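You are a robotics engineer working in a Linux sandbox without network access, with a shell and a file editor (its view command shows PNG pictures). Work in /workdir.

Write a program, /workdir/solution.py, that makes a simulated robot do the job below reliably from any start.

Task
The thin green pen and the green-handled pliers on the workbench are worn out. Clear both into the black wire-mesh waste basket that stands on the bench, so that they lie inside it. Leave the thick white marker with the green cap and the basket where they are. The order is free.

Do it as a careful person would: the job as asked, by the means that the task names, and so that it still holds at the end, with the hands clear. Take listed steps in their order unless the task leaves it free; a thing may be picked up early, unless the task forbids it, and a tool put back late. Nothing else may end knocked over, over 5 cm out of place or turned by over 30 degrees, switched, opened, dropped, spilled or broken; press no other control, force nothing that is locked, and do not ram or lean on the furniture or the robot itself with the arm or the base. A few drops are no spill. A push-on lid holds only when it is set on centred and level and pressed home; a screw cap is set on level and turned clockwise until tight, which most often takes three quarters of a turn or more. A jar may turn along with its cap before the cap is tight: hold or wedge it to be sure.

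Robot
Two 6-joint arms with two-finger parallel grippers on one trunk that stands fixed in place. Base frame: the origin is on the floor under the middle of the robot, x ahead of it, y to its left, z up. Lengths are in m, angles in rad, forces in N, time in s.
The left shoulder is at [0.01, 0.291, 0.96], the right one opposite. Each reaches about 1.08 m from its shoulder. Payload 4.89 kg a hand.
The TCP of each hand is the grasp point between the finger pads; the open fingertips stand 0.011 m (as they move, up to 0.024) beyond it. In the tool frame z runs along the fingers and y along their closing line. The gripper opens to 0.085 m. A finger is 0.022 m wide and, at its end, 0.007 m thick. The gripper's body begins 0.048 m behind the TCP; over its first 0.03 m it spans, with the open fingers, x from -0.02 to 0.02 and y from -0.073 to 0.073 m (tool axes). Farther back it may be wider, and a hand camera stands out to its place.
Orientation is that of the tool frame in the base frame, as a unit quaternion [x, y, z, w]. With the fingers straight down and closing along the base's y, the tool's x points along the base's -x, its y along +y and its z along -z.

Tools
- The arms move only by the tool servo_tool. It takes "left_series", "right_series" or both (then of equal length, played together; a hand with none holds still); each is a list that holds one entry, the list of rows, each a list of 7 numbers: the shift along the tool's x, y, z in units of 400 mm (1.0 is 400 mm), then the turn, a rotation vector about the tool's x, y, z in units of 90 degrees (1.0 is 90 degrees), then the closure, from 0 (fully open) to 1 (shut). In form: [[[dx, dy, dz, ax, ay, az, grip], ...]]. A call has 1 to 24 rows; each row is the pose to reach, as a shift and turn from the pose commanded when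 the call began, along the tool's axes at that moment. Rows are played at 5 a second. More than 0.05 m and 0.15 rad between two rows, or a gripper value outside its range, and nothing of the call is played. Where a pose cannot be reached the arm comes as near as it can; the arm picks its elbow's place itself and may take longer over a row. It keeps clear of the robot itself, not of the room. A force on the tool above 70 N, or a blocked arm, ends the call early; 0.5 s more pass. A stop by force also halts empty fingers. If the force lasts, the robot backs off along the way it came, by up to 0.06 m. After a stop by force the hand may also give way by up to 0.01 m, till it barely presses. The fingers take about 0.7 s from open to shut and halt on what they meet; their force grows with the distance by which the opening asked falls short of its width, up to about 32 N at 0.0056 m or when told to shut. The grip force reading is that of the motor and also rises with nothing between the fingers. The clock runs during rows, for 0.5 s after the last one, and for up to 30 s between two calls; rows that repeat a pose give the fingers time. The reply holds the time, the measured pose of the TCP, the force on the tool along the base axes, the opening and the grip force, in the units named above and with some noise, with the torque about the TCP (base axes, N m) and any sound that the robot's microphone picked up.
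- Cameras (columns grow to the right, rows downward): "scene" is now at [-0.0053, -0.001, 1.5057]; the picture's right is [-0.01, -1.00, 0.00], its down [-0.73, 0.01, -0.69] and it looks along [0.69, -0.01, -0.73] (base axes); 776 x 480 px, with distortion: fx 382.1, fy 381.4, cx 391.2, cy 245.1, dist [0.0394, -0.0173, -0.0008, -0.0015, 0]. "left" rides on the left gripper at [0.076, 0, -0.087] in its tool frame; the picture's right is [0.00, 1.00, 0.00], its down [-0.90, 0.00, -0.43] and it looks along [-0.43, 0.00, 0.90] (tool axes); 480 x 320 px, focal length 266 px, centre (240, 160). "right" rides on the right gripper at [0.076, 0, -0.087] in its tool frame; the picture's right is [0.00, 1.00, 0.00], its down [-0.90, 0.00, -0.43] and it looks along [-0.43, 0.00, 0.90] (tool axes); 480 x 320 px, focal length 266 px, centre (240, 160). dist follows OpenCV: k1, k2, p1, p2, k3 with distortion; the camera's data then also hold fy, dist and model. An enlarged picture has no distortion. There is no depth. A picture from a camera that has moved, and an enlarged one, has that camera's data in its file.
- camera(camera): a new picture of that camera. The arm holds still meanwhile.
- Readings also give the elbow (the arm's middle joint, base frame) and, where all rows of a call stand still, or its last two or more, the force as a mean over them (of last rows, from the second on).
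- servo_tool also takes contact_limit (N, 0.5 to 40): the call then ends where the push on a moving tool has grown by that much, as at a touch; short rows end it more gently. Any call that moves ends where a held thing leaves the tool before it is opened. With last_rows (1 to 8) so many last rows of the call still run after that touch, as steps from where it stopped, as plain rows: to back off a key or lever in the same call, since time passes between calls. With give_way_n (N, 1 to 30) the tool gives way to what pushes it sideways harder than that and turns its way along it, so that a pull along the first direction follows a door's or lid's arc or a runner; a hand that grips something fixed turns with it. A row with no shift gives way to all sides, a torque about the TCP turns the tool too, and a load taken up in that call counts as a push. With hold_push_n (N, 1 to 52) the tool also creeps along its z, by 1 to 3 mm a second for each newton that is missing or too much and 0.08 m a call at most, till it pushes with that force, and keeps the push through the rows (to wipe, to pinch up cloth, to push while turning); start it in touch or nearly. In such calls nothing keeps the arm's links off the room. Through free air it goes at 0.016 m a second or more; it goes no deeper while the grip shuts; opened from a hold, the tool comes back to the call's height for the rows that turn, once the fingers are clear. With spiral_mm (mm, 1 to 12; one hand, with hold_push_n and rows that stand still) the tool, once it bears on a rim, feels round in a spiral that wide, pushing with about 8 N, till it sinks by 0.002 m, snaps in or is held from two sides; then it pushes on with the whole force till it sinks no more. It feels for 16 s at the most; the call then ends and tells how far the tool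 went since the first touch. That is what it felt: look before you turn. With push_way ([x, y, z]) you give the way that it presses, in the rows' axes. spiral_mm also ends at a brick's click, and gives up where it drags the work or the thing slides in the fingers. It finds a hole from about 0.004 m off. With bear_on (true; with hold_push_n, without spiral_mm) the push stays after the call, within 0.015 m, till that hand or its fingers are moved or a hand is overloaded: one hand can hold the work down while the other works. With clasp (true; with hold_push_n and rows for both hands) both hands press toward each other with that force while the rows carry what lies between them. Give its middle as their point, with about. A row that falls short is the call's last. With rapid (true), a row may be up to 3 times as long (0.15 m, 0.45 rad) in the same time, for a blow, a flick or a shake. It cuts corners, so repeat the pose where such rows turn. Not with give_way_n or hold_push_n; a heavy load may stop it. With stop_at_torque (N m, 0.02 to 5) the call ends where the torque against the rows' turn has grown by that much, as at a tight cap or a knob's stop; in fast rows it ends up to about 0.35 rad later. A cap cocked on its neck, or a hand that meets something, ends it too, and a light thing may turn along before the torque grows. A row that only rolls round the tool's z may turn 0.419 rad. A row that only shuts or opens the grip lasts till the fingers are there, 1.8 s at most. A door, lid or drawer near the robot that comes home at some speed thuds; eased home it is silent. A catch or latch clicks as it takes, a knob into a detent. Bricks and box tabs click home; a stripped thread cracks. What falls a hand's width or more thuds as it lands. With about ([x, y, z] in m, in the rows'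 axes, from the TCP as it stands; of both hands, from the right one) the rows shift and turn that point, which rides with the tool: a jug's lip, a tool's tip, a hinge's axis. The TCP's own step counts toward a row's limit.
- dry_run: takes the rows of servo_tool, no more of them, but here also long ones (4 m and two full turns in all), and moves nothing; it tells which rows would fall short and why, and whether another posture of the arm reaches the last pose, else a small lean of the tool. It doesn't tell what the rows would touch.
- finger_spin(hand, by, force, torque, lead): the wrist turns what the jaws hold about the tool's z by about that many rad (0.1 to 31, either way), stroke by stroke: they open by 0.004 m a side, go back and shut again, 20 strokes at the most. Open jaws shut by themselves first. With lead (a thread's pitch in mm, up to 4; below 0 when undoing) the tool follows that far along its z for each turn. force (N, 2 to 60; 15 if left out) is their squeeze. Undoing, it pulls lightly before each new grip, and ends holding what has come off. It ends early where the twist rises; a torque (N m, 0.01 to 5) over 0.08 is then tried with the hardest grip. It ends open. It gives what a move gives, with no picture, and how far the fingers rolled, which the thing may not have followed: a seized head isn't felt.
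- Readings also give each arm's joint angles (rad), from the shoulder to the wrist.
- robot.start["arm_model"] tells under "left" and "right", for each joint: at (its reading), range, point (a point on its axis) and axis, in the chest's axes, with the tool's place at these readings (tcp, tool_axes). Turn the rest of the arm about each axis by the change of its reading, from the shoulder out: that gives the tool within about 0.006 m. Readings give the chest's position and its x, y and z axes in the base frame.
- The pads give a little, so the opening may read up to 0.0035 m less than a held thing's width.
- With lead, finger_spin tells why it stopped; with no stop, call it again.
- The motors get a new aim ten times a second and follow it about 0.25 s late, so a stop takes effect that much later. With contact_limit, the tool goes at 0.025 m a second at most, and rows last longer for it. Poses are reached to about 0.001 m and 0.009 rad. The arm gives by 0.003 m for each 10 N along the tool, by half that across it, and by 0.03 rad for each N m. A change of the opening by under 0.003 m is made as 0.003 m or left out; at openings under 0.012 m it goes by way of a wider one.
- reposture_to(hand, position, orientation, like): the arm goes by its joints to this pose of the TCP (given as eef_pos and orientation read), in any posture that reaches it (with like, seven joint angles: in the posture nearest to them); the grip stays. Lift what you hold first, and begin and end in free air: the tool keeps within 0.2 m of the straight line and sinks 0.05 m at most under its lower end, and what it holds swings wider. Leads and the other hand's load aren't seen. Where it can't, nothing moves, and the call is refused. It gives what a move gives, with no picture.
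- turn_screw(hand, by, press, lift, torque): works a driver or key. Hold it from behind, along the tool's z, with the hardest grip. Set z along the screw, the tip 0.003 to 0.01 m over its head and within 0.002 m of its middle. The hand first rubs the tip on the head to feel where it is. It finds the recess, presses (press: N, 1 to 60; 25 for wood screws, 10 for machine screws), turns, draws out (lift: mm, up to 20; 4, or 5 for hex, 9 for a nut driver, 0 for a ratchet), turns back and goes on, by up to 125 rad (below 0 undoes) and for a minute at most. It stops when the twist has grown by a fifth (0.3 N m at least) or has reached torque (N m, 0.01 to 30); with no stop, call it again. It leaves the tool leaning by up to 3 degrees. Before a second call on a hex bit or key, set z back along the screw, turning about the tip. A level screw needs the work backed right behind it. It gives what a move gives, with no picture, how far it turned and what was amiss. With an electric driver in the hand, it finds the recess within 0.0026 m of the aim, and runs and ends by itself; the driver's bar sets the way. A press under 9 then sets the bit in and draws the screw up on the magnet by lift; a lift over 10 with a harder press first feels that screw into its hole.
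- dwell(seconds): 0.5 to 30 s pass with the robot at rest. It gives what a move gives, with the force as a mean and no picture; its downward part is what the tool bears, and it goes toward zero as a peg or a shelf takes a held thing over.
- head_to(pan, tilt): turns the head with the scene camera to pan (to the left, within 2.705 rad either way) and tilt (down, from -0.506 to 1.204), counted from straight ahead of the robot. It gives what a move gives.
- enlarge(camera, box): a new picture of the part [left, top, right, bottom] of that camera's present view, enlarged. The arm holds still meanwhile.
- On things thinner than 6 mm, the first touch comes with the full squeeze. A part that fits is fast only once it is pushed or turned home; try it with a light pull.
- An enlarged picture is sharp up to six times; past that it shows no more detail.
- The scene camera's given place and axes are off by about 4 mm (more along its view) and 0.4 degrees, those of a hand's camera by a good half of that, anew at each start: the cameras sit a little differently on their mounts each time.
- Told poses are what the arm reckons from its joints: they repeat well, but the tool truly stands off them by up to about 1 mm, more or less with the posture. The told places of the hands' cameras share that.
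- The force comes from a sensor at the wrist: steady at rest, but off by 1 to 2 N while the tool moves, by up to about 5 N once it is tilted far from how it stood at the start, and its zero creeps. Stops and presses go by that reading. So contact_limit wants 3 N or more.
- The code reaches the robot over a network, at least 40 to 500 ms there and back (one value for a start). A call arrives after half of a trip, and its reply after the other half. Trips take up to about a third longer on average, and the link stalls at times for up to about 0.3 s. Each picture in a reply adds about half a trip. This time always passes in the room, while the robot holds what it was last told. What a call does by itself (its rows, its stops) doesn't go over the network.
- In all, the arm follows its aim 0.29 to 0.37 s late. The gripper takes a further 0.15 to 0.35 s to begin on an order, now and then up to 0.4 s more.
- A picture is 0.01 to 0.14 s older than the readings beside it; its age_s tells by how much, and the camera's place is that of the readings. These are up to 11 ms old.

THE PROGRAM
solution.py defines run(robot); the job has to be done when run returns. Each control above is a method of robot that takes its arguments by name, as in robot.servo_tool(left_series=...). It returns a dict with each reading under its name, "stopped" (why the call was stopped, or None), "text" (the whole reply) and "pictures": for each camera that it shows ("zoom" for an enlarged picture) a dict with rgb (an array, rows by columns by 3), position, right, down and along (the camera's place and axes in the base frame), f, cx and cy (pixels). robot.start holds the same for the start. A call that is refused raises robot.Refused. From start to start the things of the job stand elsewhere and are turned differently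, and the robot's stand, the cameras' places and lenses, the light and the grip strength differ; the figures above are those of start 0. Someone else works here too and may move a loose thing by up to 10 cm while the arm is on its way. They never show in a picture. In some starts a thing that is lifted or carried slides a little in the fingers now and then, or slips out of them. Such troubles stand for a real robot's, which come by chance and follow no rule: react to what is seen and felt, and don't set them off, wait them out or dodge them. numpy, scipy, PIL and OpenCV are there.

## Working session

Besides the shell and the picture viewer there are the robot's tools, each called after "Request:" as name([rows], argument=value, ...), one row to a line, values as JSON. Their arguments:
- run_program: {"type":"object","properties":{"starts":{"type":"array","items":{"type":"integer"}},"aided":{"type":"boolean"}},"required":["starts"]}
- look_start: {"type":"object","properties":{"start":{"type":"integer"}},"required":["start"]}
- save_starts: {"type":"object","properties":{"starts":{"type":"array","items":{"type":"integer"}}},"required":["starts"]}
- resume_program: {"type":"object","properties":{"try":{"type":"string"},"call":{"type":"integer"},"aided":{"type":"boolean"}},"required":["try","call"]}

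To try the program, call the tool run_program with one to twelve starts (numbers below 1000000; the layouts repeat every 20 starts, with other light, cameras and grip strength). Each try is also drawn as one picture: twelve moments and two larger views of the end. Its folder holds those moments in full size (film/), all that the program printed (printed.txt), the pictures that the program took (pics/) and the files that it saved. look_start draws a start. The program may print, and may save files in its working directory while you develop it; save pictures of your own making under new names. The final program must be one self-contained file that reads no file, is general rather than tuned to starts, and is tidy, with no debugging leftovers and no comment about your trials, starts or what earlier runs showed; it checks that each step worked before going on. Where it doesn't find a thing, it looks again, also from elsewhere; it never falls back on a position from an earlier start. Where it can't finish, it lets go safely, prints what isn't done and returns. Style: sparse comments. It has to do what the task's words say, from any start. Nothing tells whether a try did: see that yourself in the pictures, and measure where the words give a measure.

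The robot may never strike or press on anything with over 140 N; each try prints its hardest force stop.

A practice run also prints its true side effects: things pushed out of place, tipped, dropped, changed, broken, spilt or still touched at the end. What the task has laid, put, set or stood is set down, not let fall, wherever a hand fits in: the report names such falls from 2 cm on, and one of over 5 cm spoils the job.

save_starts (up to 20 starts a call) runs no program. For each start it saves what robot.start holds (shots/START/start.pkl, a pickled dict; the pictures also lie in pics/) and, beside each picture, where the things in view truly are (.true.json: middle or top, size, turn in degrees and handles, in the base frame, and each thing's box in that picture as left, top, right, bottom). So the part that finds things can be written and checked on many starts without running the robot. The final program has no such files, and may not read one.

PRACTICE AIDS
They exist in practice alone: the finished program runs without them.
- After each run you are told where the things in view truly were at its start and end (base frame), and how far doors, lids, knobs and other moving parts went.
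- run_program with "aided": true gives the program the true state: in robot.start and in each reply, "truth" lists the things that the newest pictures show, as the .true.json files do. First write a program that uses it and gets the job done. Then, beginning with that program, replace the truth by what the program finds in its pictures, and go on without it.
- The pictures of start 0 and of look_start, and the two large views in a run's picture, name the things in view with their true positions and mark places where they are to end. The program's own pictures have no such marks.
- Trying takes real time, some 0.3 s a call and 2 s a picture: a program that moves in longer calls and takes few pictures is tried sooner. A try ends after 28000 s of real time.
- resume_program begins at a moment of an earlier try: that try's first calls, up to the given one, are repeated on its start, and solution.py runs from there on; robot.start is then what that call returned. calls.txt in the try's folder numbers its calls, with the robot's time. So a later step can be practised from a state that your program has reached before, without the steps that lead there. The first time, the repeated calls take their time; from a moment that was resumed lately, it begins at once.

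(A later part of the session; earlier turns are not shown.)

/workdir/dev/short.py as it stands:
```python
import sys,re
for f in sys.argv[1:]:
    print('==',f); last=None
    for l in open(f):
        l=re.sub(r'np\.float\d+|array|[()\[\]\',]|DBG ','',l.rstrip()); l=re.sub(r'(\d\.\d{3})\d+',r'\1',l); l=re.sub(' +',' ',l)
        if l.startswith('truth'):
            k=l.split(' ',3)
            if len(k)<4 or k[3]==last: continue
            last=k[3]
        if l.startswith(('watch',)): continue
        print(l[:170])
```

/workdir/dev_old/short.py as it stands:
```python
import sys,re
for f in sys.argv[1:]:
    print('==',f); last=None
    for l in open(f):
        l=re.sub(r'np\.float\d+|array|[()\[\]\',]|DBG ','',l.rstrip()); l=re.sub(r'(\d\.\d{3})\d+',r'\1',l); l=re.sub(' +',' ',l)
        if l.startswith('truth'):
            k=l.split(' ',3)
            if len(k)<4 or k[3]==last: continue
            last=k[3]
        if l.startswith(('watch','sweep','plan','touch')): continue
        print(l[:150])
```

```bash
cd /workdir && python3 dev/short.py runs/011_*/dbg.txt | grep -v -E '^(guess|hint|close|release|basket|low)' | sed 's/Graspcost=//; s/np\.//; s/; the comm.*//; s/opening=[0-9.]* //' | awk '{k=substr($0,1,4); if(k=="plan"&&p=="plan"){l=$0} else {if(l!="")print l; l=$0} p=k} END{print l}'
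```

```text
== runs/011_start0/dbg.txt
over 0.679 -0.035 0.923
down pen 0.596 -0.377 0.879 -1.638 0.0
plan 2.045 gap=0.054 pose= 0.607 -0.376 0.804 1.503 0. 0. width=0.01 firm=True_
Setback: the place of the pen has changed
at 33.8 0.499 0.45 1.195 -0. -0. 0.002 0.607 -0.377 0.828 1.506 0.001 0.001
over 0.679 -0.035 0.937
down pen 0.695 -0.385 0.917 -1.489 0.0
plan 2.094 gap=0.054 pose= 0.697 -0.389 0.804 -1.470 0. 0. width=0.01 firm=True_
touch 0.000 66.0
grip 0.009 -0.000 -0.000 -0.000 0.007 -0.005 -0.000 -0.3 0.0 -0.2
Setback: TEST released at r 0.143
at 84.3 0.499 0.45 1.195 -0.002 -0. -0. 0.68 -0.178 1.165 -0.002 -0.004 0.004
over 0.679 -0.035 0.935
down pen 0.669 -0.153 0.703 -0.282 0.0
plan 11.665 gap=0.007 pose= 0.728 -0.177 0.808 -0.282 0.551 -0.253 width=0.01 firm=False_
touch 0.000 112.6
grip 0.006 -0.000 -0.000 0. -0.005 -0.005 -0.002 -0.3 0.0 1.0
Setback: the right hand has no proper hold
at 117.5 0.499 0.45 1.195 -0.002 0. 0.002 0.728 -0.178 0.81 -0.288 0.546 -0.256
over 0.680 -0.034 0.921
down pen 0.667 -0.158 0.706 -0.336 0.0
plan 10.188 gap=0.012 pose= 0.724 -0.184 0.808 -0.329 0.538 -0.279 width=0.01 firm=False_
touch 0.000 153.3
grip 0.005 -0.000 -0.000 0.000 0.000 -0.000 0.002 -0.3 -0.1 2.1
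Setback: the right hand has no proper hold
at 158.2 0.499 0.45 1.195 -0.002 -0. -0. 0.724 -0.185 0.81 -0.328 0.539 -0.276
over 0.68 -0.035 0.935
down pen 0.663 -0.164 0.795 -0.342 0.0
plan 9.739 gap=0.015 pose= 0.722 -0.191 0.807 -0.336 0.551 -0.240 width=0.01 firm=False_
touch 0.000 193.5
grip 0.005 0.000 0.000 0.000 0.005 0.002 -0.004 -0.6 0.0 1.0
Setback: the right hand has no proper hold
at 198.1 0.499 0.45 1.195 -0.002 -0. -0. 0.724 -0.191 0.809 -0.331 0.554 -0.245
over 0.680 -0.035 0.935
down pen 0.66 -0.170 0.785 -0.356 0.0
plan 9.354 gap=0.015 pose= 0.717 -0.196 0.806 -0.356 0.562 -0.209 width=0.01 firm=False_
touch 0.000 232.1
grip 0.006 0.000 -0.000 0. 0.004 0.009 0.004 -0.3 -0.1 0.9
Setback: the right hand has no proper hold
at 236.7 0.499 0.45 1.195 -0.002 -0. -0. 0.718 -0.197 0.808 -0.352 0.572 -0.205
over 0.68 -0.034 0.927
down pen 0.655 -0.177 0.755 -0.363 0.0
plan 9.134 gap=0.016 pose= 0.714 -0.197 0.806 -0.356 0.562 -0.209 width=0.01 firm=False_
touch 0.000 271.4
grip 0.006 0.001 -0.000 0.000 -0.002 0.004 -0.009 -0.7 0.0 1.7
over 0.679 -0.034 0.915
down pen 0.654 -0.288 0.788 -0.376 0.0
plan 1.901 gap=0.054 pose= 0.657 -0.287 0.804 -0.390 0. 0. width=0.01 firm=True_
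touch 0.000 311.1
Setback: the place of the pen has changed
at 312.2 0.499 0.45 1.195 -0.002 -0. -0. 0.657 -0.288 0.806 -0.392 0.001 0.004
over 0.680 -0.034 0.914
down pen 0.654 -0.287 0.783 -0.369 0.0
plan 1.901 gap=0.054 pose= 0.657 -0.287 0.804 -0.383 0. 0. width=0.01 firm=True_
touch -0.0 340.1
Setback: the place of the pen has changed
at 341.2 0.499 0.45 1.195 -0.002 -0. -0. 0.658 -0.288 0.806 -0.384 -0.001 0.004
over 0.679 -0.034 0.917
down pen 0.654 -0.287 0.779 -0.369 0.0
plan 1.901 gap=0.054 pose= 0.657 -0.287 0.804 -0.383 0. 0. width=0.01 firm=True_
touch -0.000 369.6
Setback: the place of the pen has changed
at 370.7 0.499 0.45 1.195 -0.002 -0. -0. 0.657 -0.287 0.806 -0.387 0.006 -0.001
over 0.681 -0.032 0.788
down pliers 0.715 0.342 0.904 -3.088 0.010
plan 2.045 gap=0.051 pose=0.711 0.341 0.801 0.053 0. 0. width=0.049 firm=True_
touch 0.0 400.1
grip 0.049 0.000 0.000 0.000 0.003 -0.000 0.002 -0.4 -1.5 -0.4
Setback: TEST released at r 0.159
at 417.0 0.682 0.126 1.166 0.004 -0.008 0.006 0.499 -0.45 1.195 0.002 -0. -0. 
over 0.680 -0.051 0.793
down pliers 0.816 0.059 0.901 -0.416 0.010
plan 10.725 gap=0.009 pose= 0.771 0.113 0.806 -0.459 0.039 0.080 width=0.013 firm=False_
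touch -0.000 444.6
grip 0.013 -0.000 -0.000 0.000 -0.002 -0.001 0.004 -0.4 -1.6 2.5
over 0.680 -0.051 0.759
down pliers 0.819 0.203 0.882 -0.470 0.010
plan 2.487 gap=0.051 pose= 0.825 0.200 0.801 -0.476 0. 0. width=0.049 firm=True_
touch 0.0 487.2
grip 0.049 -0.000 -0. 0.000 0.002 -0. -0. -0.4 0.5 0.3
Setback: TEST released at r 0.157
at 504.5 0.682 0.105 1.165 0.002 -0.002 -0. 0.499 -0.45 1.195 0.002 -0. -0. 
over 0.681 -0.051 0.752
down pliers 0.677 0.176 0.903 -0.665 0.010
plan 2.127 gap=0.039 pose= 0.683 0.172 0.801 -0.671 0. 0. width=0.049 firm=True_
touch -0.000 533.9
grip 0.05 0.000 0.000 0.000 -0.005 0.002 -0.005 -0.7 -0.3 2.2
over 0.680 -0.052 0.445
over 0.679 -0.054 0.922
down pen 0.654 -0.287 0.796 -0.369 0.0
plan 1.900 gap=0.043 pose= 0.657 -0.287 0.804 -0.382 0. 0. width=0.01 firm=True_
touch 0.000 596.0
Setback: the place of the pen has changed
at 597.1 0.502 0.45 1.197 -0. 0.004 -0.002 0.658 -0.287 0.806 -0.376 0.006 -0.001
over 0.679 -0.054 0.946
down pen 0.654 -0.287 0.796 -0.369 0.0
plan 1.902 gap=0.043 pose= 0.657 -0.287 0.804 -0.382 0. 0. width=0.01 firm=True_
touch -0.000 626.9
Setback: the place of the pen has changed
at 628.0 0.502 0.45 1.197 -0. 0.004 -0.002 0.657 -0.288 0.806 -0.382 -0. -0. 
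over 0.679 -0.054 0.932
down pen 0.654 -0.287 0.773 -0.369 0.0
plan 1.901 gap=0.043 pose= 0.657 -0.287 0.804 -0.383 0. 0. width=0.01 firm=True_
touch -0.0 657.7
Setback: the place of the pen has changed
at 658.8 0.502 0.45 1.197 -0. 0.004 -0.002 0.656 -0.288 0.806 -0.376 0.005 0.003
over 0.679 -0.054 0.925
down pen 0.654 -0.288 0.800 -0.369 0.0
plan 1.902 gap=0.043 pose= 0.657 -0.287 0.804 -0.383 0. 0. width=0.01 firm=True_
touch -0.0 687.7
Setback: the place of the pen has changed
at 688.8 0.502 0.45 1.197 -0. 0.004 -0.002 0.657 -0.287 0.806 -0.382 0.002 -0. 
over 0.679 -0.054 0.921
down pen 0.653 -0.287 0.790 -0.369 0.0
plan 1.903 gap=0.043 pose= 0.657 -0.287 0.804 -0.382 0. 0. width=0.01 firm=True_
touch 0.000 720.1
Setback: the place of the pen has changed
at 721.2 0.502 0.45 1.197 -0. 0.004 -0.002 0.658 -0.287 0.806 -0.382 -0.002 -0.002
over 0.679 -0.054 0.938
down pen 0.653 -0.287 0.781 -0.369 0.0
plan 1.900 gap=0.043 pose= 0.657 -0.287 0.804 -0.382 0. 0. width=0.01 firm=True_
touch 0.000 752.4
Setback: the place of the pen has changed
at 753.5 0.502 0.45 1.197 -0. 0.004 -0.002 0.658 -0.287 0.806 -0.387 0.006 -0.001
over 0.679 -0.054 0.929
down pen 0.654 -0.288 0.803 -0.376 0.0
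plan 1.899 gap=0.043 pose= 0.657 -0.287 0.804 -0.382 0. 0. width=0.01 firm=True_
touch -0.000 782.5
Setback: the place of the pen has changed
at 783.6 0.502 0.45 1.197 -0. 0.004 -0.002 0.658 -0.288 0.806 -0.382 0.002 -0.002
over 0.679 -0.054 0.931
down pen 0.654 -0.287 0.783 -0.369 0.0
plan 1.900 gap=0.043 pose= 0.657 -0.287 0.804 -0.383 0. 0. width=0.01 firm=True_
touch -0.0 813.2
Setback: the place of the pen has changed
at 814.3 0.502 0.45 1.197 -0. 0.004 -0.002 0.658 -0.287 0.806 -0.378 0.002 0.008
over 0.679 -0.054 0.919
down pen 0.653 -0.287 0.802 -0.369 0.0
plan 1.901 gap=0.043 pose= 0.657 -0.287 0.804 -0.375 0. 0. width=0.01 firm=True_
touch 0.000 843.8
Setback: the place of the pen has changed
at 844.9 0.502 0.45 1.197 -0. 0.004 -0.002 0.658 -0.288 0.806 -0.372 -0.004 0.001
over 0.679 -0.054 0.926
down pen 0.654 -0.287 0.803 -0.376 0.0
plan 1.901 gap=0.043 pose= 0.657 -0.287 0.804 -0.382 0. 0. width=0.01 firm=True_
touch -0.0 874.6
Setback: the place of the pen has changed
at 875.7 0.502 0.45 1.197 -0. 0.004 -0.002 0.657 -0.288 0.806 -0.382 -0.002 0. 
pen: NOT DONE
pliers: in the basket
== runs/011_start12/dbg.txt
over 0.723 0.050 0.718
down pen 0.669 -0.196 0.921 0.892 0.0
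plan 2.068 gap=0.054 pose= 0.670 -0.192 0.804 0.892 0. 0. width=0.01 firm=True_
touch -0.000 40.6
grip 0.009 0.000 0. -0.000 0.003 0.002 -0.000 -0.2 0.5 -0.6
Setback: stopped in row 7 right hand: the held thing left the tool
at 51.0 0.499 0.45 1.196 0. -0. -0. 0.702 -0.196 0.861 0.352 0.003 -0.004
over 0.722 0.050 0.758
down pen 0.685 -0.202 0.915 0.670 0.0
plan 2.086 gap=0.054 pose= 0.687 -0.198 0.804 0.672 0. 0. width=0.01 firm=True_
touch -0.000 89.1
grip 0.01 0.000 0.000 -0.000 0.000 0.002 -0.001 0.4 0.5 -0.4
Setback: TEST released at r 0.137
at 108.5 0.499 0.45 1.196 0. -0. -0. 0.723 -0.087 1.165 -0.006 -0. -0. 
over 0.722 0.050 0.757
down pen 0.720 -0.090 0.912 -0.100 0.0
plan 10.299 gap=0.013 pose= 0.641 -0.084 0.804 3.048 -0.896 0.083 width=0.01 firm=False_
touch 0.0 151.5
grip 0.004 -0.000 -0.000 -0.000 0. 0.001 -0.000 -1.1 -1.2 -2.1
Setback: the right hand has no proper hold
at 157.4 0.499 0.45 1.196 0. -0. -0. 0.641 -0.085 0.805 3.048 -0.895 0.083
over 0.722 0.050 0.745
down pen 0.723 -0.092 0.905 -0.107 0.0
plan 10.481 gap=0.013 pose= 0.642 -0.091 0.804 3.028 -0.894 0.101 width=0.01 firm=False_
touch -0.000 211.8
grip 0.004 -0.000 0.000 -0.000 0.000 0.005 0.000 -0.9 -1.4 -1.2
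Setback: the right hand has no proper hold
at 217.6 0.499 0.45 1.196 0. -0. -0. 0.641 -0.091 0.804 3.028 -0.889 0.102
over 0.721 0.050 0.755
down pen 0.723 -0.099 0.911 -0.114 0.0
plan 6.614 gap=0.006 pose= 0.773 -0.114 0.808 -0.120 0.287 -0.125 width=0.01 firm=True_
touch 0.000 263.7
grip 0.0 0.000 -0.000 0.001 0.000 -0.002 0.001 1.4 0.2 4.5
Setback: the right hand has no proper hold
at 269.4 0.499 0.45 1.196 0. -0. -0. 0.774 -0.115 0.811 -0.12 0.284 -0.124
over 0.722 0.051 0.752
down pen 0.720 -0.123 0.916 0.329 0.0
plan 3.526 gap=0.019 pose= 0.688 -0.133 0.807 0.314 -0.285 -0.092 width=0.01 firm=True_
touch -0.000 311.5
grip 0.01 -0.000 0. 0.000 -0.004 0.003 0.008 -0.8 0.3 -1.5
over 0.722 0.050 0.732
over 0.720 0.049 0.977
down pliers 0.721 0.373 0.897 2.503 0.010
plan 2.119 gap=0.051 pose= 0.720 0.374 0.801 -0.637 -0. 0. width=0.049 firm=True_
touch 0.000 381.9
grip 0.050 -0.000 -0.000 0.000 -0.007 -0.001 0.002 0.2 0.3 -0.2
Setback: TEST released at r 0.140
at 402.1 0.72 0.19 1.165 0.002 0. -0.004 0.499 -0.45 1.194 0. 0.002 -0.004
over 0.720 0.049 0.947
down pliers 0.716 0.355 0.913 -3.121 0.11
plan 2.041 gap=0.051 pose=0.712 0.356 0.801 0.020 0. 0. width=0.049 firm=True_
touch 0.0 432.6
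grip 0.050 0.000 -0.000 0.000 -0.002 0.002 0. -0.4 0.2 2.1
Setback: stopped in row 6 left hand: the held thing left the tool
at 440.9 0.713 0.356 0.858 0.018 0.004 0. 0.499 -0.45 1.194 -0. 0.002 -0.004
over 0.720 0.049 0.942
down pliers 0.720 0.35 0.896 3.067 0.010
plan 2.066 gap=0.051 pose= 0.718 0.351 0.801 -0.081 -0. 0. width=0.049 firm=True_
touch 0.000 478.0
grip 0.050 -0.000 0. 0.000 -0.006 0.006 0.001 0.1 0.1 1.5
Setback: stopped in row 11 left hand: the held thing left the tool
at 491.4 0.722 0.299 1.162 0.004 0.002 -0.002 0.499 -0.45 1.194 0. 0.002 -0.004
over 0.720 0.048 0.925
down pliers 0.75 0.217 0.907 2.503 0.13
plan 8.447 gap=0.043 pose= 0.697 0.255 0.806 -0.637 -0.120 0.089 width=0.022 firm=False_
touch -0.000 536.1
grip 0.024 -0.000 0.000 0. 0.007 0.001 0.004 -0.5 0.8 0.4
over 0.720 0.048 0.910
down pliers 0.751 0.301 0.898 2.497 0.010
plan 2.231 gap=0.051 pose= 0.748 0.302 0.801 -0.644 -0. 0. width=0.049 firm=True_
touch -0.000 584.1
grip 0.050 0.000 -0.000 0. 0.002 0.008 0.001 -1.2 0.2 -0.1
Setback: stopped in row 6 left hand: the held thing left the tool
at 592.2 0.749 0.303 0.858 -0.643 0.002 -0.001 0.499 -0.45 1.194 -0. 0.002 -0.004
over 0.720 0.048 0.922
down pliers 0.755 0.301 0.898 2.510 0.010
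plan 2.243 gap=0.051 pose= 0.753 0.302 0.801 -0.624 -0. 0. width=0.049 firm=True_
touch -0.000 630.8
grip 0.050 0.000 -0.000 -0.000 0.006 0.000 0.001 -0.1 0.4 -0.2
Setback: stopped in row 8 left hand: the held thing left the tool
at 644.7 0.722 0.298 1.104 0. 0.004 -0. 0.499 -0.45 1.194 0. 0.002 -0.004
over 0.720 0.049 0.937
down pliers 0.724 0.421 0.889 1.443 0.010
plan 2.191 gap=0.051 pose=0.722 0.430 0.801 1.442 0. 0. width=0.049 firm=True_
touch -0.000 682.5
grip 0.049 -0.000 -0. 0. 0.008 0.001 0.004 0.9 -0.1 -0.5
over 0.720 0.050 0.566
pen: in the basket
pliers: in the basket
== runs/011_start13/dbg.txt
over 0.767 0.002 0.805
down pen 0.816 -0.227 0.892 2.362 0.0
plan 2.681 gap=0.043 pose= 0.82 -0.229 0.806 -0.779 0.106 -0.105 width=0.01 firm=True_
touch -0.000 35.9
grip 0.009 0.000 0.000 -0.000 -0.002 0.005 -0.001 0.0 0.0 -0.3
Setback: TEST released at r 0.146
at 53.0 0.5 0.45 1.195 0. -0. 0.002 0.767 -0.143 1.164 -0.002 -0. -0. 
over 0.768 0.002 0.739
down pen 0.760 -0.139 0.895 -3.060 0.0
plan 9.398 gap=0.016 pose= 0.686 -0.144 0.806 0.053 -0.599 -0.031 width=0.01 firm=False_
touch -0.000 87.1
grip 0.001 -0.000 0.000 0.000 0.003 0.000 -0.001 -0.2 0.2 0.3
Setback: the right hand has no proper hold
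at 91.7 0.5 0.45 1.195 -0. -0. 0.002 0.686 -0.144 0.808 0.057 -0.598 -0.033
over 0.768 0.002 0.763
down pen 0.760 -0.138 0.821 -3.094 0.0
plan 10.032 gap=0.011 pose= 0.699 -0.149 0.806 0.048 -0.599 -0.028 width=0.01 firm=False_
touch -0.000 127.3
grip 0.005 -0.000 -0.000 0.000 0.002 0.001 -0.006 -0.2 0.2 0.9
Setback: the right hand has no proper hold
at 132.1 0.5 0.45 1.195 -0. -0. 0.002 0.699 -0.15 0.808 0.05 -0.598 -0.035
over 0.767 0.002 0.755
down pen 0.762 -0.146 0.778 -3.128 0.0
plan 9.680 gap=0.014 pose= 0.695 -0.154 0.806 -0.001 -0.6 0.000 width=0.01 firm=False_
touch -0.000 167.2
grip 0.003 -0.000 -0.000 -0.000 -0.005 -0.001 0.003 0.2 -0.1 0.1
Setback: the right hand has no proper hold
at 171.8 0.5 0.45 1.195 -0. -0. 0.002 0.694 -0.155 0.807 -0.006 -0.601 0.004
over 0.767 0.002 0.765
down pen 0.762 -0.154 0.731 3.093 0.0
plan 9.678 gap=0.013 pose= 0.692 -0.157 0.806 -0.074 -0.598 0.044 width=0.01 firm=False_
touch -0.000 205.8
grip 0.002 -0.000 -0. 0.000 -0.005 -0.000 0.003 0.0 0.0 0.5
Setback: the right hand has no proper hold
at 210.3 0.5 0.45 1.195 0. -0. 0.002 0.692 -0.158 0.807 -0.08 -0.599 0.048
over 0.768 0.002 0.758
down pen 0.762 -0.162 0.723 3.027 0.0
plan 4.936 gap=0.011 pose= 0.800 -0.176 0.808 -0.127 0.286 -0.127 width=0.01 firm=True_
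touch -0.000 244.2
grip 0.009 -0.000 -0.000 -0.000 -0.000 -0.004 0.000 0.0 0.0 -0.8
Setback: TEST released at r 0.142
at 259.7 0.5 0.45 1.195 0. -0. 0.002 0.768 -0.14 1.165 -0.002 -0.006 -0.002
over 0.768 0.002 0.741
down pen 1.080 -0.143 0.891 0.759 0.0
plan 11.655 gap=0.024 pose= 1.052 -0.161 0.808 0.699 -0.517 -0.317 width=0.01 firm=False_
touch 0.005 290.6
grip 0.012 0.000 -0.000 0.000 0. 0.004 -0.007 -0.8 -0.6 0.7
over 0.767 0.001 0.754
down pen 1.083 -0.254 0.893 0.671 0.0
plan 5.877 gap=0.049 pose= 1.018 -0.293 0.807 -2.470 -0.262 -0.151 width=0.01 firm=True_
Setback: stopped in row 4 right hand: the force on the tool passed its limit at 70 N the readings are from after the stop
at 338.0 0.5 0.45 1.195 0. -0. 0.002 1.008 -0.302 0.851 -2.476 -0.265 -0.149
over 0.768 0.002 0.734
down pen 1.083 -0.254 0.895 0.665 0.0
plan 6.021 gap=0.049 pose= 1.017 -0.293 0.807 -2.470 -0.262 -0.151 width=0.01 firm=True_
Setback: the right hand fell short of its aim
at 374.1 0.499 0.45 1.196 0. -0. 0.002 1.014 -0.304 0.846 -2.48 -0.285 -0.136
over 0.767 0.002 0.740
down pen 1.06 -0.26 0.894 0.657 0.0
plan 9.378 gap=0.023 pose= 1.061 -0.255 0.806 0.638 -0.481 -0.357 width=0.01 firm=False_
Setback: the place of the pen has changed
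at 407.6 0.5 0.45 1.195 0. -0. 0.002 1.049 -0.265 0.829 0.642 -0.48 -0.365
over 0.774 -0.001 0.739
down pliers 0.789 0.467 0.882 0.032 0.010
plan 2.258 gap=0.051 pose=0.793 0.469 0.801 0.040 0. 0. width=0.049 firm=True_
touch -0.000 439.9
grip 0.049 0.000 -0.000 0.000 -0.006 -0.002 -0. -0.2 -0.5 2.3
Setback: TEST released at r 0.157
at 457.0 0.774 0.155 1.165 -0.008 -0.01 0. 0.501 -0.447 1.198 -0.002 0.002 0.006
over 0.773 -0.002 0.672
down pliers 1.009 -0.284 0.344 -2.321 0.08
down pliers 1.000 -0.166 0.277 -1.645 0.0
down pliers 1.01 -0.169 0.314 -1.569 0.0
down pliers 1.202 0.698 0.289 -3.008 0.03
down pliers 0.837 0.099 0.320 0.281 0.08
down pliers 1.003 -0.280 0.405 -2.397 0.019
down pliers 1.003 -0.281 0.382 -2.410 0.019
down pliers 1.008 -0.270 0.266 -2.484 0.019
Cannot see the pliers.
over 0.773 -0.002 0.657
down pen 1.067 -0.268 0.614 0.691 0.0
plan 9.720 gap=0.023 pose= 1.062 -0.281 0.806 0.691 -0.462 -0.382 width=0.01 firm=False_
Setback: lost sight of the pen
at 557.3 0.5 0.449 1.194 0.006 0.002 0.006 1.028 -0.308 0.866 0.691 -0.454 -0.379
over 0.773 -0.002 0.662
down pen 0.755 0.116 0.518 -3.108 0.0
down pen 0.750 0.124 0.598 -2.966 0.0
plan 11.752 gap=0.011 pose= 0.679 0.118 0.804 -2.966 -0.886 -0.157 width=0.01 firm=False_
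Setback: lost sight of the pen
at 602.9 0.62 0.108 0.851 -2.975 -0.889 -0.151 0.5 -0.45 1.196 0.002 -0.002 -0.004
over 0.773 -0.002 0.633
down pen 1.069 -0.270 0.632 0.623 0.0
plan 9.377 gap=0.023 pose= 1.061 -0.256 0.806 0.651 -0.477 -0.363 width=0.01 firm=False_
Setback: the place of the pen has changed
at 646.1 0.502 0.451 1.195 -0.002 -0. -0.002 1.05 -0.265 0.829 0.647 -0.478 -0.362
over 0.773 -0.002 0.641
down pen 0.755 0.115 0.518 -3.107 0.0
down pen 0.752 0.125 0.577 -2.993 0.0
plan 11.085 gap=0.013 pose= 0.680 0.120 0.804 -2.993 -0.890 -0.133 width=0.01 firm=False_
Setback: lost sight of the pen
at 694.0 0.622 0.112 0.851 -2.991 -0.884 -0.131 0.499 -0.45 1.193 -0. -0.004 -0. 
over 0.773 -0.002 0.645
down pen 0.755 0.115 0.518 -3.102 0.0
down pen 0.749 0.124 0.594 -2.973 0.0
plan 11.231 gap=0.013 pose= 0.677 0.118 0.804 -2.973 -0.887 -0.151 width=0.01 firm=False_
Setback: lost sight of the pen
at 743.2 0.619 0.108 0.851 -2.973 -0.881 -0.151 0.5 -0.45 1.193 0.004 -0.006 -0.004
over 0.773 -0.002 0.631
down pen 1.068 -0.269 0.632 0.630 0.0
plan 9.382 gap=0.023 pose= 1.062 -0.256 0.806 0.636 -0.482 -0.356 width=0.01 firm=False_
touch 0.013 784.5
Setback: the place of the pen has changed
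at 785.6 0.499 0.449 1.196 0.004 0.002 -0.004 1.062 -0.257 0.821 0.632 -0.485 -0.357
over 0.774 -0.002 0.658
down pen 0.755 0.115 0.512 -3.088 0.0
down pen 0.750 0.124 0.591 -2.968 0.0
plan 11.090 gap=0.013 pose= 0.678 0.118 0.804 -2.968 -0.886 -0.155 width=0.01 firm=False_
Setback: lost sight of the pen
at 832.8 0.62 0.107 0.851 -2.964 -0.883 -0.151 0.498 -0.45 1.193 0. -0. -0.004
over 0.774 -0.002 0.604
down pen 1.068 -0.269 0.624 0.631 0.0
plan 9.377 gap=0.023 pose= 1.061 -0.256 0.806 0.638 -0.481 -0.357 width=0.01 firm=False_
touch 0.013 877.5
Setback: the place of the pen has changed
at 878.6 0.499 0.449 1.197 -0. 0.008 -0.002 1.06 -0.258 0.821 0.64 -0.488 -0.356
over 0.774 -0.002 0.636
down pen 0.756 0.116 0.514 -3.108 0.0
down pen 0.750 0.124 0.592 -2.973 0.0
plan 11.041 gap=0.012 pose= 0.678 0.119 0.804 -2.973 -0.887 -0.151 width=0.01 firm=False_
Setback: lost sight of the pen
at 926.8 0.621 0.11 0.85 -2.975 -0.889 -0.151 0.5 -0.449 1.195 0. -0.002 -0.006
over 0.774 -0.002 0.620
down pen 1.067 -0.268 0.615 0.704 0.0
plan 9.364 gap=0.041 pose= 1.038 -0.275 0.807 0.629 -0.363 -0.265 width=0.01 firm=False_
touch 0.015 968.8
Setback: lost sight of the pen
at 969.9 0.499 0.449 1.194 -0.002 0.004 0.002 1.038 -0.274 0.823 0.628 -0.362 -0.268
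over 0.775 -0.002 0.633
down pliers 1.011 -0.278 0.351 -2.181 0.19
down pliers 1.126 0.532 0.290 0.041 0.0
down pliers 1.009 -0.169 0.314 -1.577 0.0
down pliers 1.123 0.527 0.221 0.080 0.0
down pliers 1.120 0.524 0.252 -0.013 0.0
down pliers 1.008 -0.279 0.397 -2.357 0.019
down pliers 1.009 -0.279 0.368 -2.377 0.019
down pliers 1.027 -0.260 0.258 -2.369 0.019
Cannot see the pliers.
pen: NOT DONE
pliers: NOT DONE
== runs/011_start23/dbg.txt
over 0.716 -0.052 0.914
down pen 0.612 -0.416 0.917 1.577 0.0
plan 1.848 gap=0.054 pose= 0.613 -0.411 0.804 -1.569 -0. 0. width=0.01 firm=True_
Setback: lost sight of the pen
at 37.1 0.5 0.451 1.195 0. 0.002 -0.002 0.614 -0.411 0.828 -1.572 0.003 -0. 
over 0.716 -0.053 0.887
down pen 0.599 -0.327 0.916 1.584 0.0
plan 2.400 gap=0.054 pose= 0.606 -0.304 0.804 -1.551 -0. 0. width=0.01 firm=True_
touch -0.000 74.4
grip 0.009 -0.000 -0. -0.000 -0.007 0.007 -0.004 -0.3 0.0 0.0
Setback: stopped in row 6 right hand: the held thing left the tool
at 82.3 0.5 0.451 1.195 0. 0.002 -0.002 0.606 -0.304 0.86 -1.559 0.007 -0.004
over 0.716 -0.052 0.907
down pen 0.604 -0.313 0.921 1.591 0.0
plan 2.053 gap=0.054 pose= 0.612 -0.308 0.804 -1.557 -0. 0. width=0.01 firm=True_
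touch -0.000 120.7
grip 0.009 0.000 -0. -0.000 -0.006 0.002 0. -0.8 0.4 0.5
Setback: stopped in row 12 right hand: the held thing left the tool
at 136.6 0.5 0.451 1.195 0. 0.002 -0.002 0.715 -0.302 1.165 0. -0.006 0.006
over 0.716 -0.052 0.894
down pen 0.715 -0.303 0.912 3.000 0.0
plan 2.043 gap=0.054 pose= 0.714 -0.302 0.804 -0.141 -0. 0. width=0.01 firm=True_
touch -0.000 170.6
grip 0.009 -0.000 -0.000 -0.000 -0.004 0.002 -0.000 -0.3 -0.1 0.6
over 0.716 -0.052 0.834
Setback: stopped in row 14 right hand: the held thing left the tool
at 191.8 0.5 0.45 1.195 -0. 0.002 -0.002 0.7 -0.07 0.917 -0.002 0.255 -0.081
over 0.715 -0.052 0.911
down pen 0.738 -0.044 0.898 -2.732 0.0
over 0.722 -0.051 0.804
down pliers 0.635 0.447 0.889 1.201 0.010
plan 1.907 gap=0.051 pose=0.636 0.453 0.801 1.200 0. 0. width=0.049 firm=True_
touch 0.000 250.1
grip 0.049 -0.000 0.000 -0.000 0.000 -0.005 0.001 -0.3 -0.1 -0.6
Setback: TEST released at r 0.149
at 270.8 0.723 0.098 1.165 0.002 -0.002 -0. 0.502 -0.451 1.195 0.006 0.006 -0.002
over 0.723 -0.051 0.743
down pliers 0.815 0.228 0.882 -0.872 0.060
plan 2.489 gap=0.051 pose= 0.818 0.223 0.801 -0.872 0. 0. width=0.049 firm=True_
touch -0.000 302.7
grip 0.049 -0.000 0.000 0.000 -0.001 -0.008 0.001 -0.7 2.8 1.7
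Setback: stopped in row 11 left hand: the held thing left the tool
at 314.4 0.724 0.198 0.857 0. 0.002 -0.006 0.502 -0.451 1.195 0.006 0.006 -0.002
over 0.723 -0.051 0.763
down pliers 0.720 0.197 0.884 -0.006 0.010
plan 2.161 gap=0.051 pose= 0.727 0.196 0.801 -0.007 0. 0. width=0.049 firm=True_
touch -0.000 350.9
grip 0.049 -0. -0. 0.000 -0.005 0.002 -0. -0.5 -0.8 -0.1
Setback: stopped in row 6 left hand: the held thing left the tool
at 359.2 0.727 0.197 0.857 -0.012 -0.002 0. 0.502 -0.451 1.195 0.006 0.006 -0.002
over 0.722 -0.051 0.755
down pliers 0.729 0.193 0.883 -0.107 0.010
plan 2.188 gap=0.048 pose= 0.732 0.192 0.801 -0.107 0. 0. width=0.049 firm=True_
touch -0.000 395.8
grip 0.049 -0.000 0.000 -0.001 0.001 -0.001 0.008 -0.6 -0.5 -0.3
Setback: stopped in row 5 left hand: the held thing left the tool
at 407.7 0.722 0.198 0.949 -0.004 -0.006 0. 0.502 -0.451 1.195 0.006 0.006 -0.002
over 0.723 -0.051 0.745
down pliers 0.713 0.199 0.884 0.081 0.010
plan 2.134 gap=0.051 pose=0.716 0.200 0.801 0.080 0. 0. width=0.049 firm=True_
touch -0.000 443.4
grip 0.049 -0.000 -0.000 -0.000 0.005 -0.006 0.005 -0.8 -0.6 -0.5
over 0.722 -0.049 0.586
pen: in the basket
pliers: in the basket
```

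```bash
cd /workdir && ls dev && cat dev/build.sh && cat dev/p1_see.py
```

```text
a.png
armm.py
b.png
base.py
build.sh
ds.py
ev.py
exp1.py
exp2.py
exp_head.py
geo.py
layers.py
ld.py
m0.png
m1.png
m2.png
m3.png
m4.png
mont.py
mt.py
opt.py
p1_see.py
p2_arm.py
p3_job.py
short.py
stat.py
t1.py
t2.py
t3.py
cd /workdir; cat dev/p1_see.py dev/p2_arm.py dev/p3_job.py > solution.py
if [ "$1" = clean ]; then sed -i '/"DBG/d' solution.py; fi
python3 -c "import solution"; rm -rf __pycache__
"""Clears the green pen and the green-handled pliers into the mesh waste basket."""
from collections import namedtuple
from contextlib import contextmanager
from itertools import product

import cv2
import numpy as np
from scipy.spatial.transform import Rotation

BENCH = 0.78
BENCH_AREA = (0.40, 1.15, -0.85, 0.85)
UP = np.array([0.0, 0.0, 1.0])

# The basket's rings: radius, height over the bench, half thickness, half height.
RIM = (0.126, 0.283, 0.004, 0.007)
FOOT = (0.105, 0.015, 0.002, 0.015)
BASKET_FLOOR = 0.004

# Shapes are in a thing's own frame, x toward its tip. Strokes are its green parts' middle lines,
# spreads the angles by which its handles may lie open. Only a firm grip is fit for carrying.
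Thing = namedtuple("Thing", "name strokes radius spreads half_length width height grips")
Grip = namedtuple("Grip", "x y width firm")
HANDLE = np.array([[-0.074, 0.0195], [-0.045, 0.020], [-0.020, 0.019], [0.012, 0.0145]])
PIVOT = 0.054
PLIERS = Thing("pliers", np.array([HANDLE, HANDLE * [1, -1]]), radius=0.0063,
               spreads=(0.0, 0.08, 0.16, 0.24), half_length=0.086, width=0.049, height=0.008,
               grips=(Grip(0.004, 0, 0.049, True), Grip(-0.012, 0, 0.052, True),
                      Grip(0.024, 0, 0.042, False), Grip(0.066, 0, 0.022, False),
                      Grip(-0.062, 0.02, 0.013, False), Grip(-0.062, -0.02, 0.013, False)))
PEN = Thing("pen", np.array([[[-0.0595, 0.0], [0.0145, 0.0]]]), radius=0.0048,
            spreads=(0.0,), half_length=0.071, width=0.010, height=0.005,
            grips=tuple(Grip(x, 0, 0.010, abs(x) < 0.04)
                        for x in (0.002, 0.02, 0.036, -0.03, 0.052, -0.058)))
PEN_SLEEVE = np.linspace(0.024, 0.048, 8)

UNSEEN = 128
THING_SEEN = 0.53
BASKET_SEEN = 0.42

Spot = namedtuple("Spot", "xy score yaw spread view", defaults=[0.0, 0.0, None])


def unit(v):
    return v / np.linalg.norm(v, axis=-1, keepdims=True)


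def heading(angle):
    return np.stack([np.cos(angle), np.sin(angle), np.zeros_like(angle)], axis=-1)


def plane_axes(yaw):
    return heading(yaw + np.array([0, np.pi / 2]))[:, :2]


def wrap(angle):
    return (angle + np.pi) % (2 * np.pi) - np.pi


def lattice(*axes):
    return np.stack(np.meshgrid(*axes, indexing="ij"), axis=-1).reshape(-1, len(axes))


def span(half, step):
    return np.arange(-round(half / step), round(half / step) + 1) * step


def around(xy, half):
    return xy[0] - half, xy[0] + half, xy[1] - half, xy[1] + half


def best(spots):
    return max(spots, key=lambda spot: spot.score)


# ---------------------------------------------------------------- seeing

def project(picture, points):
    """Pixel columns and rows of base-frame points; far outside for those behind the camera."""
    ray = points - picture["position"]
    depth = np.maximum(ray @ picture["along"], 1e-3)
    x = np.clip(ray @ picture["right"] / depth, -1.7, 1.7)
    y = np.clip(ray @ picture["down"] / depth, -1.2, 1.2)
    if picture.get("dist") is not None:
        k1, k2, p1, p2, k3 = picture["dist"]
        r = x * x + y * y
        x, y = (x * k + 2 * p1 * x * y + p2 * (r + 2 * x * x),
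                y * k + 2 * p2 * x * y + p1 * (r + 2 * y * y))
    return picture["f"] * x + picture["cx"], picture.get("fy", picture["f"]) * y + picture["cy"]


def colours(picture, points, blur):
    """Colours at a 2-D array of points, and which of the points are in the picture."""
    image = cv2.GaussianBlur(np.asarray(picture["rgb"], np.float32), (0, 0), blur)
    u, v = project(picture, points)
    shown = (u > 1) & (u < image.shape[1] - 1) & (v > 1) & (v < image.shape[0] - 1)
    return cv2.remap(image, np.float32(u - 0.5), np.float32(v - 0.5), cv2.INTER_LINEAR), shown


def ring_contrast(picture, centres, ring, gap):
    """How well the two outlines of a black ring show at each of the centres."""
    radius, height, half_thick, half_high = ring
    out = heading(np.linspace(0, 2 * np.pi, 60, endpoint=False))
    line = np.c_[centres, np.full(len(centres), BENCH + height)][:, None] + radius * out
    ray = line - picture["position"]
    across = unit(np.cross(ray, np.cross(UP, out)))
    half = np.hypot(half_thick * np.sum(across * out, axis=-1), half_high * across[..., 2])
    blur = max(0.6, 0.5 * gap * picture["f"] / np.linalg.norm(ray, axis=-1).mean())
    total = 0
    for side in (-1, 1):
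        on, _ = colours(picture, line + side * across * np.maximum(half - gap, 0)[..., None], blur)
        off, shown = colours(picture, line + side * across * (half + gap)[..., None], blur)
        lighter = 2 * (off.max(-1) - on.max(-1)) - 1.3 * (off.min(-1) - on.min(-1))
        black = np.exp(-(np.ptp(on, axis=-1) / 70) ** 2)
        contrast = np.tanh(lighter / (0.45 * off.max(-1) + 20))
        total = total + np.mean(shown * black * contrast, axis=1) / 2
    return total


def find_basket(picture, area):
    def best_of(centres, gap):
        score = (ring_contrast(picture, centres, RIM, gap)
                 + ring_contrast(picture, centres, FOOT, gap))
        return centres[score.argmax()], score.max()

    xy, _ = best_of(lattice(np.arange(*area[:2], 0.008), np.arange(*area[2:], 0.008)), 0.007)
    xy, score = best_of(xy + lattice(span(0.012, 0.002), span(0.012, 0.002)), 0.004)
    xy, _ = best_of(xy + lattice(span(0.003, 0.0005), span(0.003, 0.0005)), 0.002)
    return Spot(xy, score)


def hinged(points, spread):
    """Where points on the handles are when these are swung open."""
    x, y = np.moveaxis(np.asarray(points, float), -1, 0)
    swung = PIVOT + (x - PIVOT + 1j * y) * np.exp(-1j * spread * np.sign(y))
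    return np.stack([swung.real, swung.imag], axis=-1)


def stroke_distance(thing, spread, points):
    """Distance of points in the thing's frame from its green parts; below zero inside them."""
    nearest = np.inf
    for stroke in hinged(thing.strokes, spread):
        for a, b in zip(stroke, stroke[1:]):
            t = np.clip((points - a) @ (b - a) / np.sum((b - a) ** 2), 0, 1)
            nearest = np.minimum(nearest, np.linalg.norm(points - a - np.outer(t, b - a), axis=-1))
    return nearest - thing.radius


def disc(size):
    return cv2.getStructuringElement(cv2.MORPH_ELLIPSE, (size, size))


def greenness(rgb):
    """From 0 to 1, much the same in warm shade as in white light."""
    red, green, blue = np.moveaxis(np.log(rgb + 10), -1, 0)
    over_wood = 1.65 * green - red - 0.65 * blue
    over_teal = green - 1.4 * blue + 0.4 * red
    over_yellow = (rgb[..., 1] - rgb[..., 0]) / 70 + 30 / (rgb[..., 1] + 20)
    excess = np.minimum.reduce([over_wood, 1.5 * over_teal, over_yellow])
    layer = cv2.GaussianBlur(np.clip((excess - 0.08) / 0.15, 0, 1), (0, 0), 0.7)
    return cv2.morphologyEx(layer, cv2.MORPH_CLOSE, disc(7))


def clutter(rgb):
    """What is not the colour of wood and, unlike glare, has sharp edges."""
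    red, green, blue = np.moveaxis(rgb, -1, 0)
    wood = (red > green) & (green > blue) & (red > 1.2 * blue)
    steps = cv2.morphologyEx(np.log(rgb + 20), cv2.MORPH_GRADIENT, np.ones((3, 3))).max(-1)
    return np.float32(~wood & (cv2.dilate(steps, disc(13)) > 0.2))


class TopView:
    """A picture and its close-ups, laid flat onto a level plane."""

    def __init__(self, pictures, area, z):
        self.origin, self.cell = np.array([area[0], area[2]]), 0.001
        xs, ys = np.arange(*area[:2], self.cell), np.arange(*area[2:], self.cell)
        points = lattice(xs, ys, [z]).reshape(len(xs), len(ys), 3)
        rgb, shown = np.full(points.shape, UNSEEN, np.float32), np.zeros(points.shape[:2], bool)
        for picture in pictures:
            patch, covered = colours(picture, points, 0.6)
            rgb[covered] = patch[covered]
            shown |= covered
        self.xy = points[..., :2]
        self.green, self.light, self.clutter = greenness(rgb), rgb.max(-1), clutter(rgb) * shown

    def read(self, layer, places, points, beyond=0):
        """The layer's mean over points of a thing's frame, for each place (x, y, yaw)."""
        x, y, yaw = np.float32(places - np.r_[self.origin, 0]).T[:, :, None]
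        a, b = np.float32(points).T
        rows = (x + np.cos(yaw) * a - np.sin(yaw) * b) / self.cell
        columns = (y + np.sin(yaw) * a + np.cos(yaw) * b) / self.cell
        return cv2.remap(layer, columns, rows, cv2.INTER_LINEAR, borderValue=beyond).mean(axis=1)

    def pen_score(self, places, barrel, beside):
        """Unlike the marker, the pen is thin, green all along its barrel and has a dark sleeve."""
        thirds = [self.read(self.green, places, part) for part in np.array_split(barrel, 3)]
        flanks = [self.read(self.green, places, beside[beside[:, 1] * side > 0]) for side in (-1, 1)]
        shape = 0.6 * np.mean(thirds, axis=0) + 0.4 * np.min(thirds, axis=0) - np.maximum(*flanks)
        left, sleeve, right = (self.read(self.light, places, lattice(PEN_SLEEVE, [y]), UNSEEN)
                               for y in (0.009, 0, -0.009))
        lighter = np.minimum(self.read(self.light, places, barrel[::5]), np.maximum(left, right))
        return shape * np.interp((sleeve + 5) / (lighter + 5), [0.75, 0.95], [1, 0.5])

    def matcher(self, thing, spread, step):
        points = lattice(span(0.1, step), span(0.07, step))
        distance = stroke_distance(thing, spread, points)
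        inside, beside = points[distance < 0], points[(distance > 0.001) & (distance < 0.009)]

        def best_of(places):
            if thing is PEN:
                score = self.pen_score(places, inside, beside)
            else:
                score = self.read(self.green, places, inside) - self.read(self.green, places, beside)
            place = places[score.argmax()]
            return Spot(place[:2], score.max(), wrap(place[2]), spread, self)
        return best_of

    def fit(self, thing):
        seeds = self.xy[::3, ::3][self.green[::3, ::3] > 0.5]
        seeds = seeds[::1 + len(seeds) // 2000]
        if not len(seeds):
            return Spot(self.origin, 0.0)
        guesses = []
        for spread in thing.spreads:
            best_of = self.matcher(thing, spread, 0.004)
            anchor = hinged(thing.strokes[0], spread).mean(axis=0)
            guesses += [best_of(np.c_[seeds - anchor @ plane_axes(yaw), np.full(len(seeds), yaw)])
                        for yaw in np.radians(np.arange(0, 360, 5))]
        guesses.sort(key=lambda spot: spot.score)
        return best(self.refine(thing, spot) for spot in guesses[-5:])

    def refine(self, thing, spot):
        for step, turn in ((0.0015, 0.02), (0.0005, 0.007)):
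            shifts = span(3 * step, step)
            places = np.r_[spot.xy, spot.yaw] + lattice(shifts, shifts, span(3 * turn, turn))
            spreads = np.clip(spot.spread + 1.5 * span(turn, turn), 0, thing.spreads[-1])
            spot = best(self.matcher(thing, spread, 0.0015)(places) for spread in set(spreads))
        return spot

    def erase(self, thing, spot):
        green = self.green > 0
        points = (self.xy[green] - spot.xy) @ plane_axes(spot.yaw).T
        self.green[green] *= stroke_distance(thing, spot.spread, points) > 0.005


def find_thing(pictures, thing, area):
    view = TopView(pictures, area, BENCH + thing.height)
    if thing is PEN:
        # One handle of the pliers looks much like the pen's barrel.
        pliers = view.fit(PLIERS)
        if pliers.score > THING_SEEN:
            view.erase(PLIERS, pliers)
    return view.fit(thing)
```

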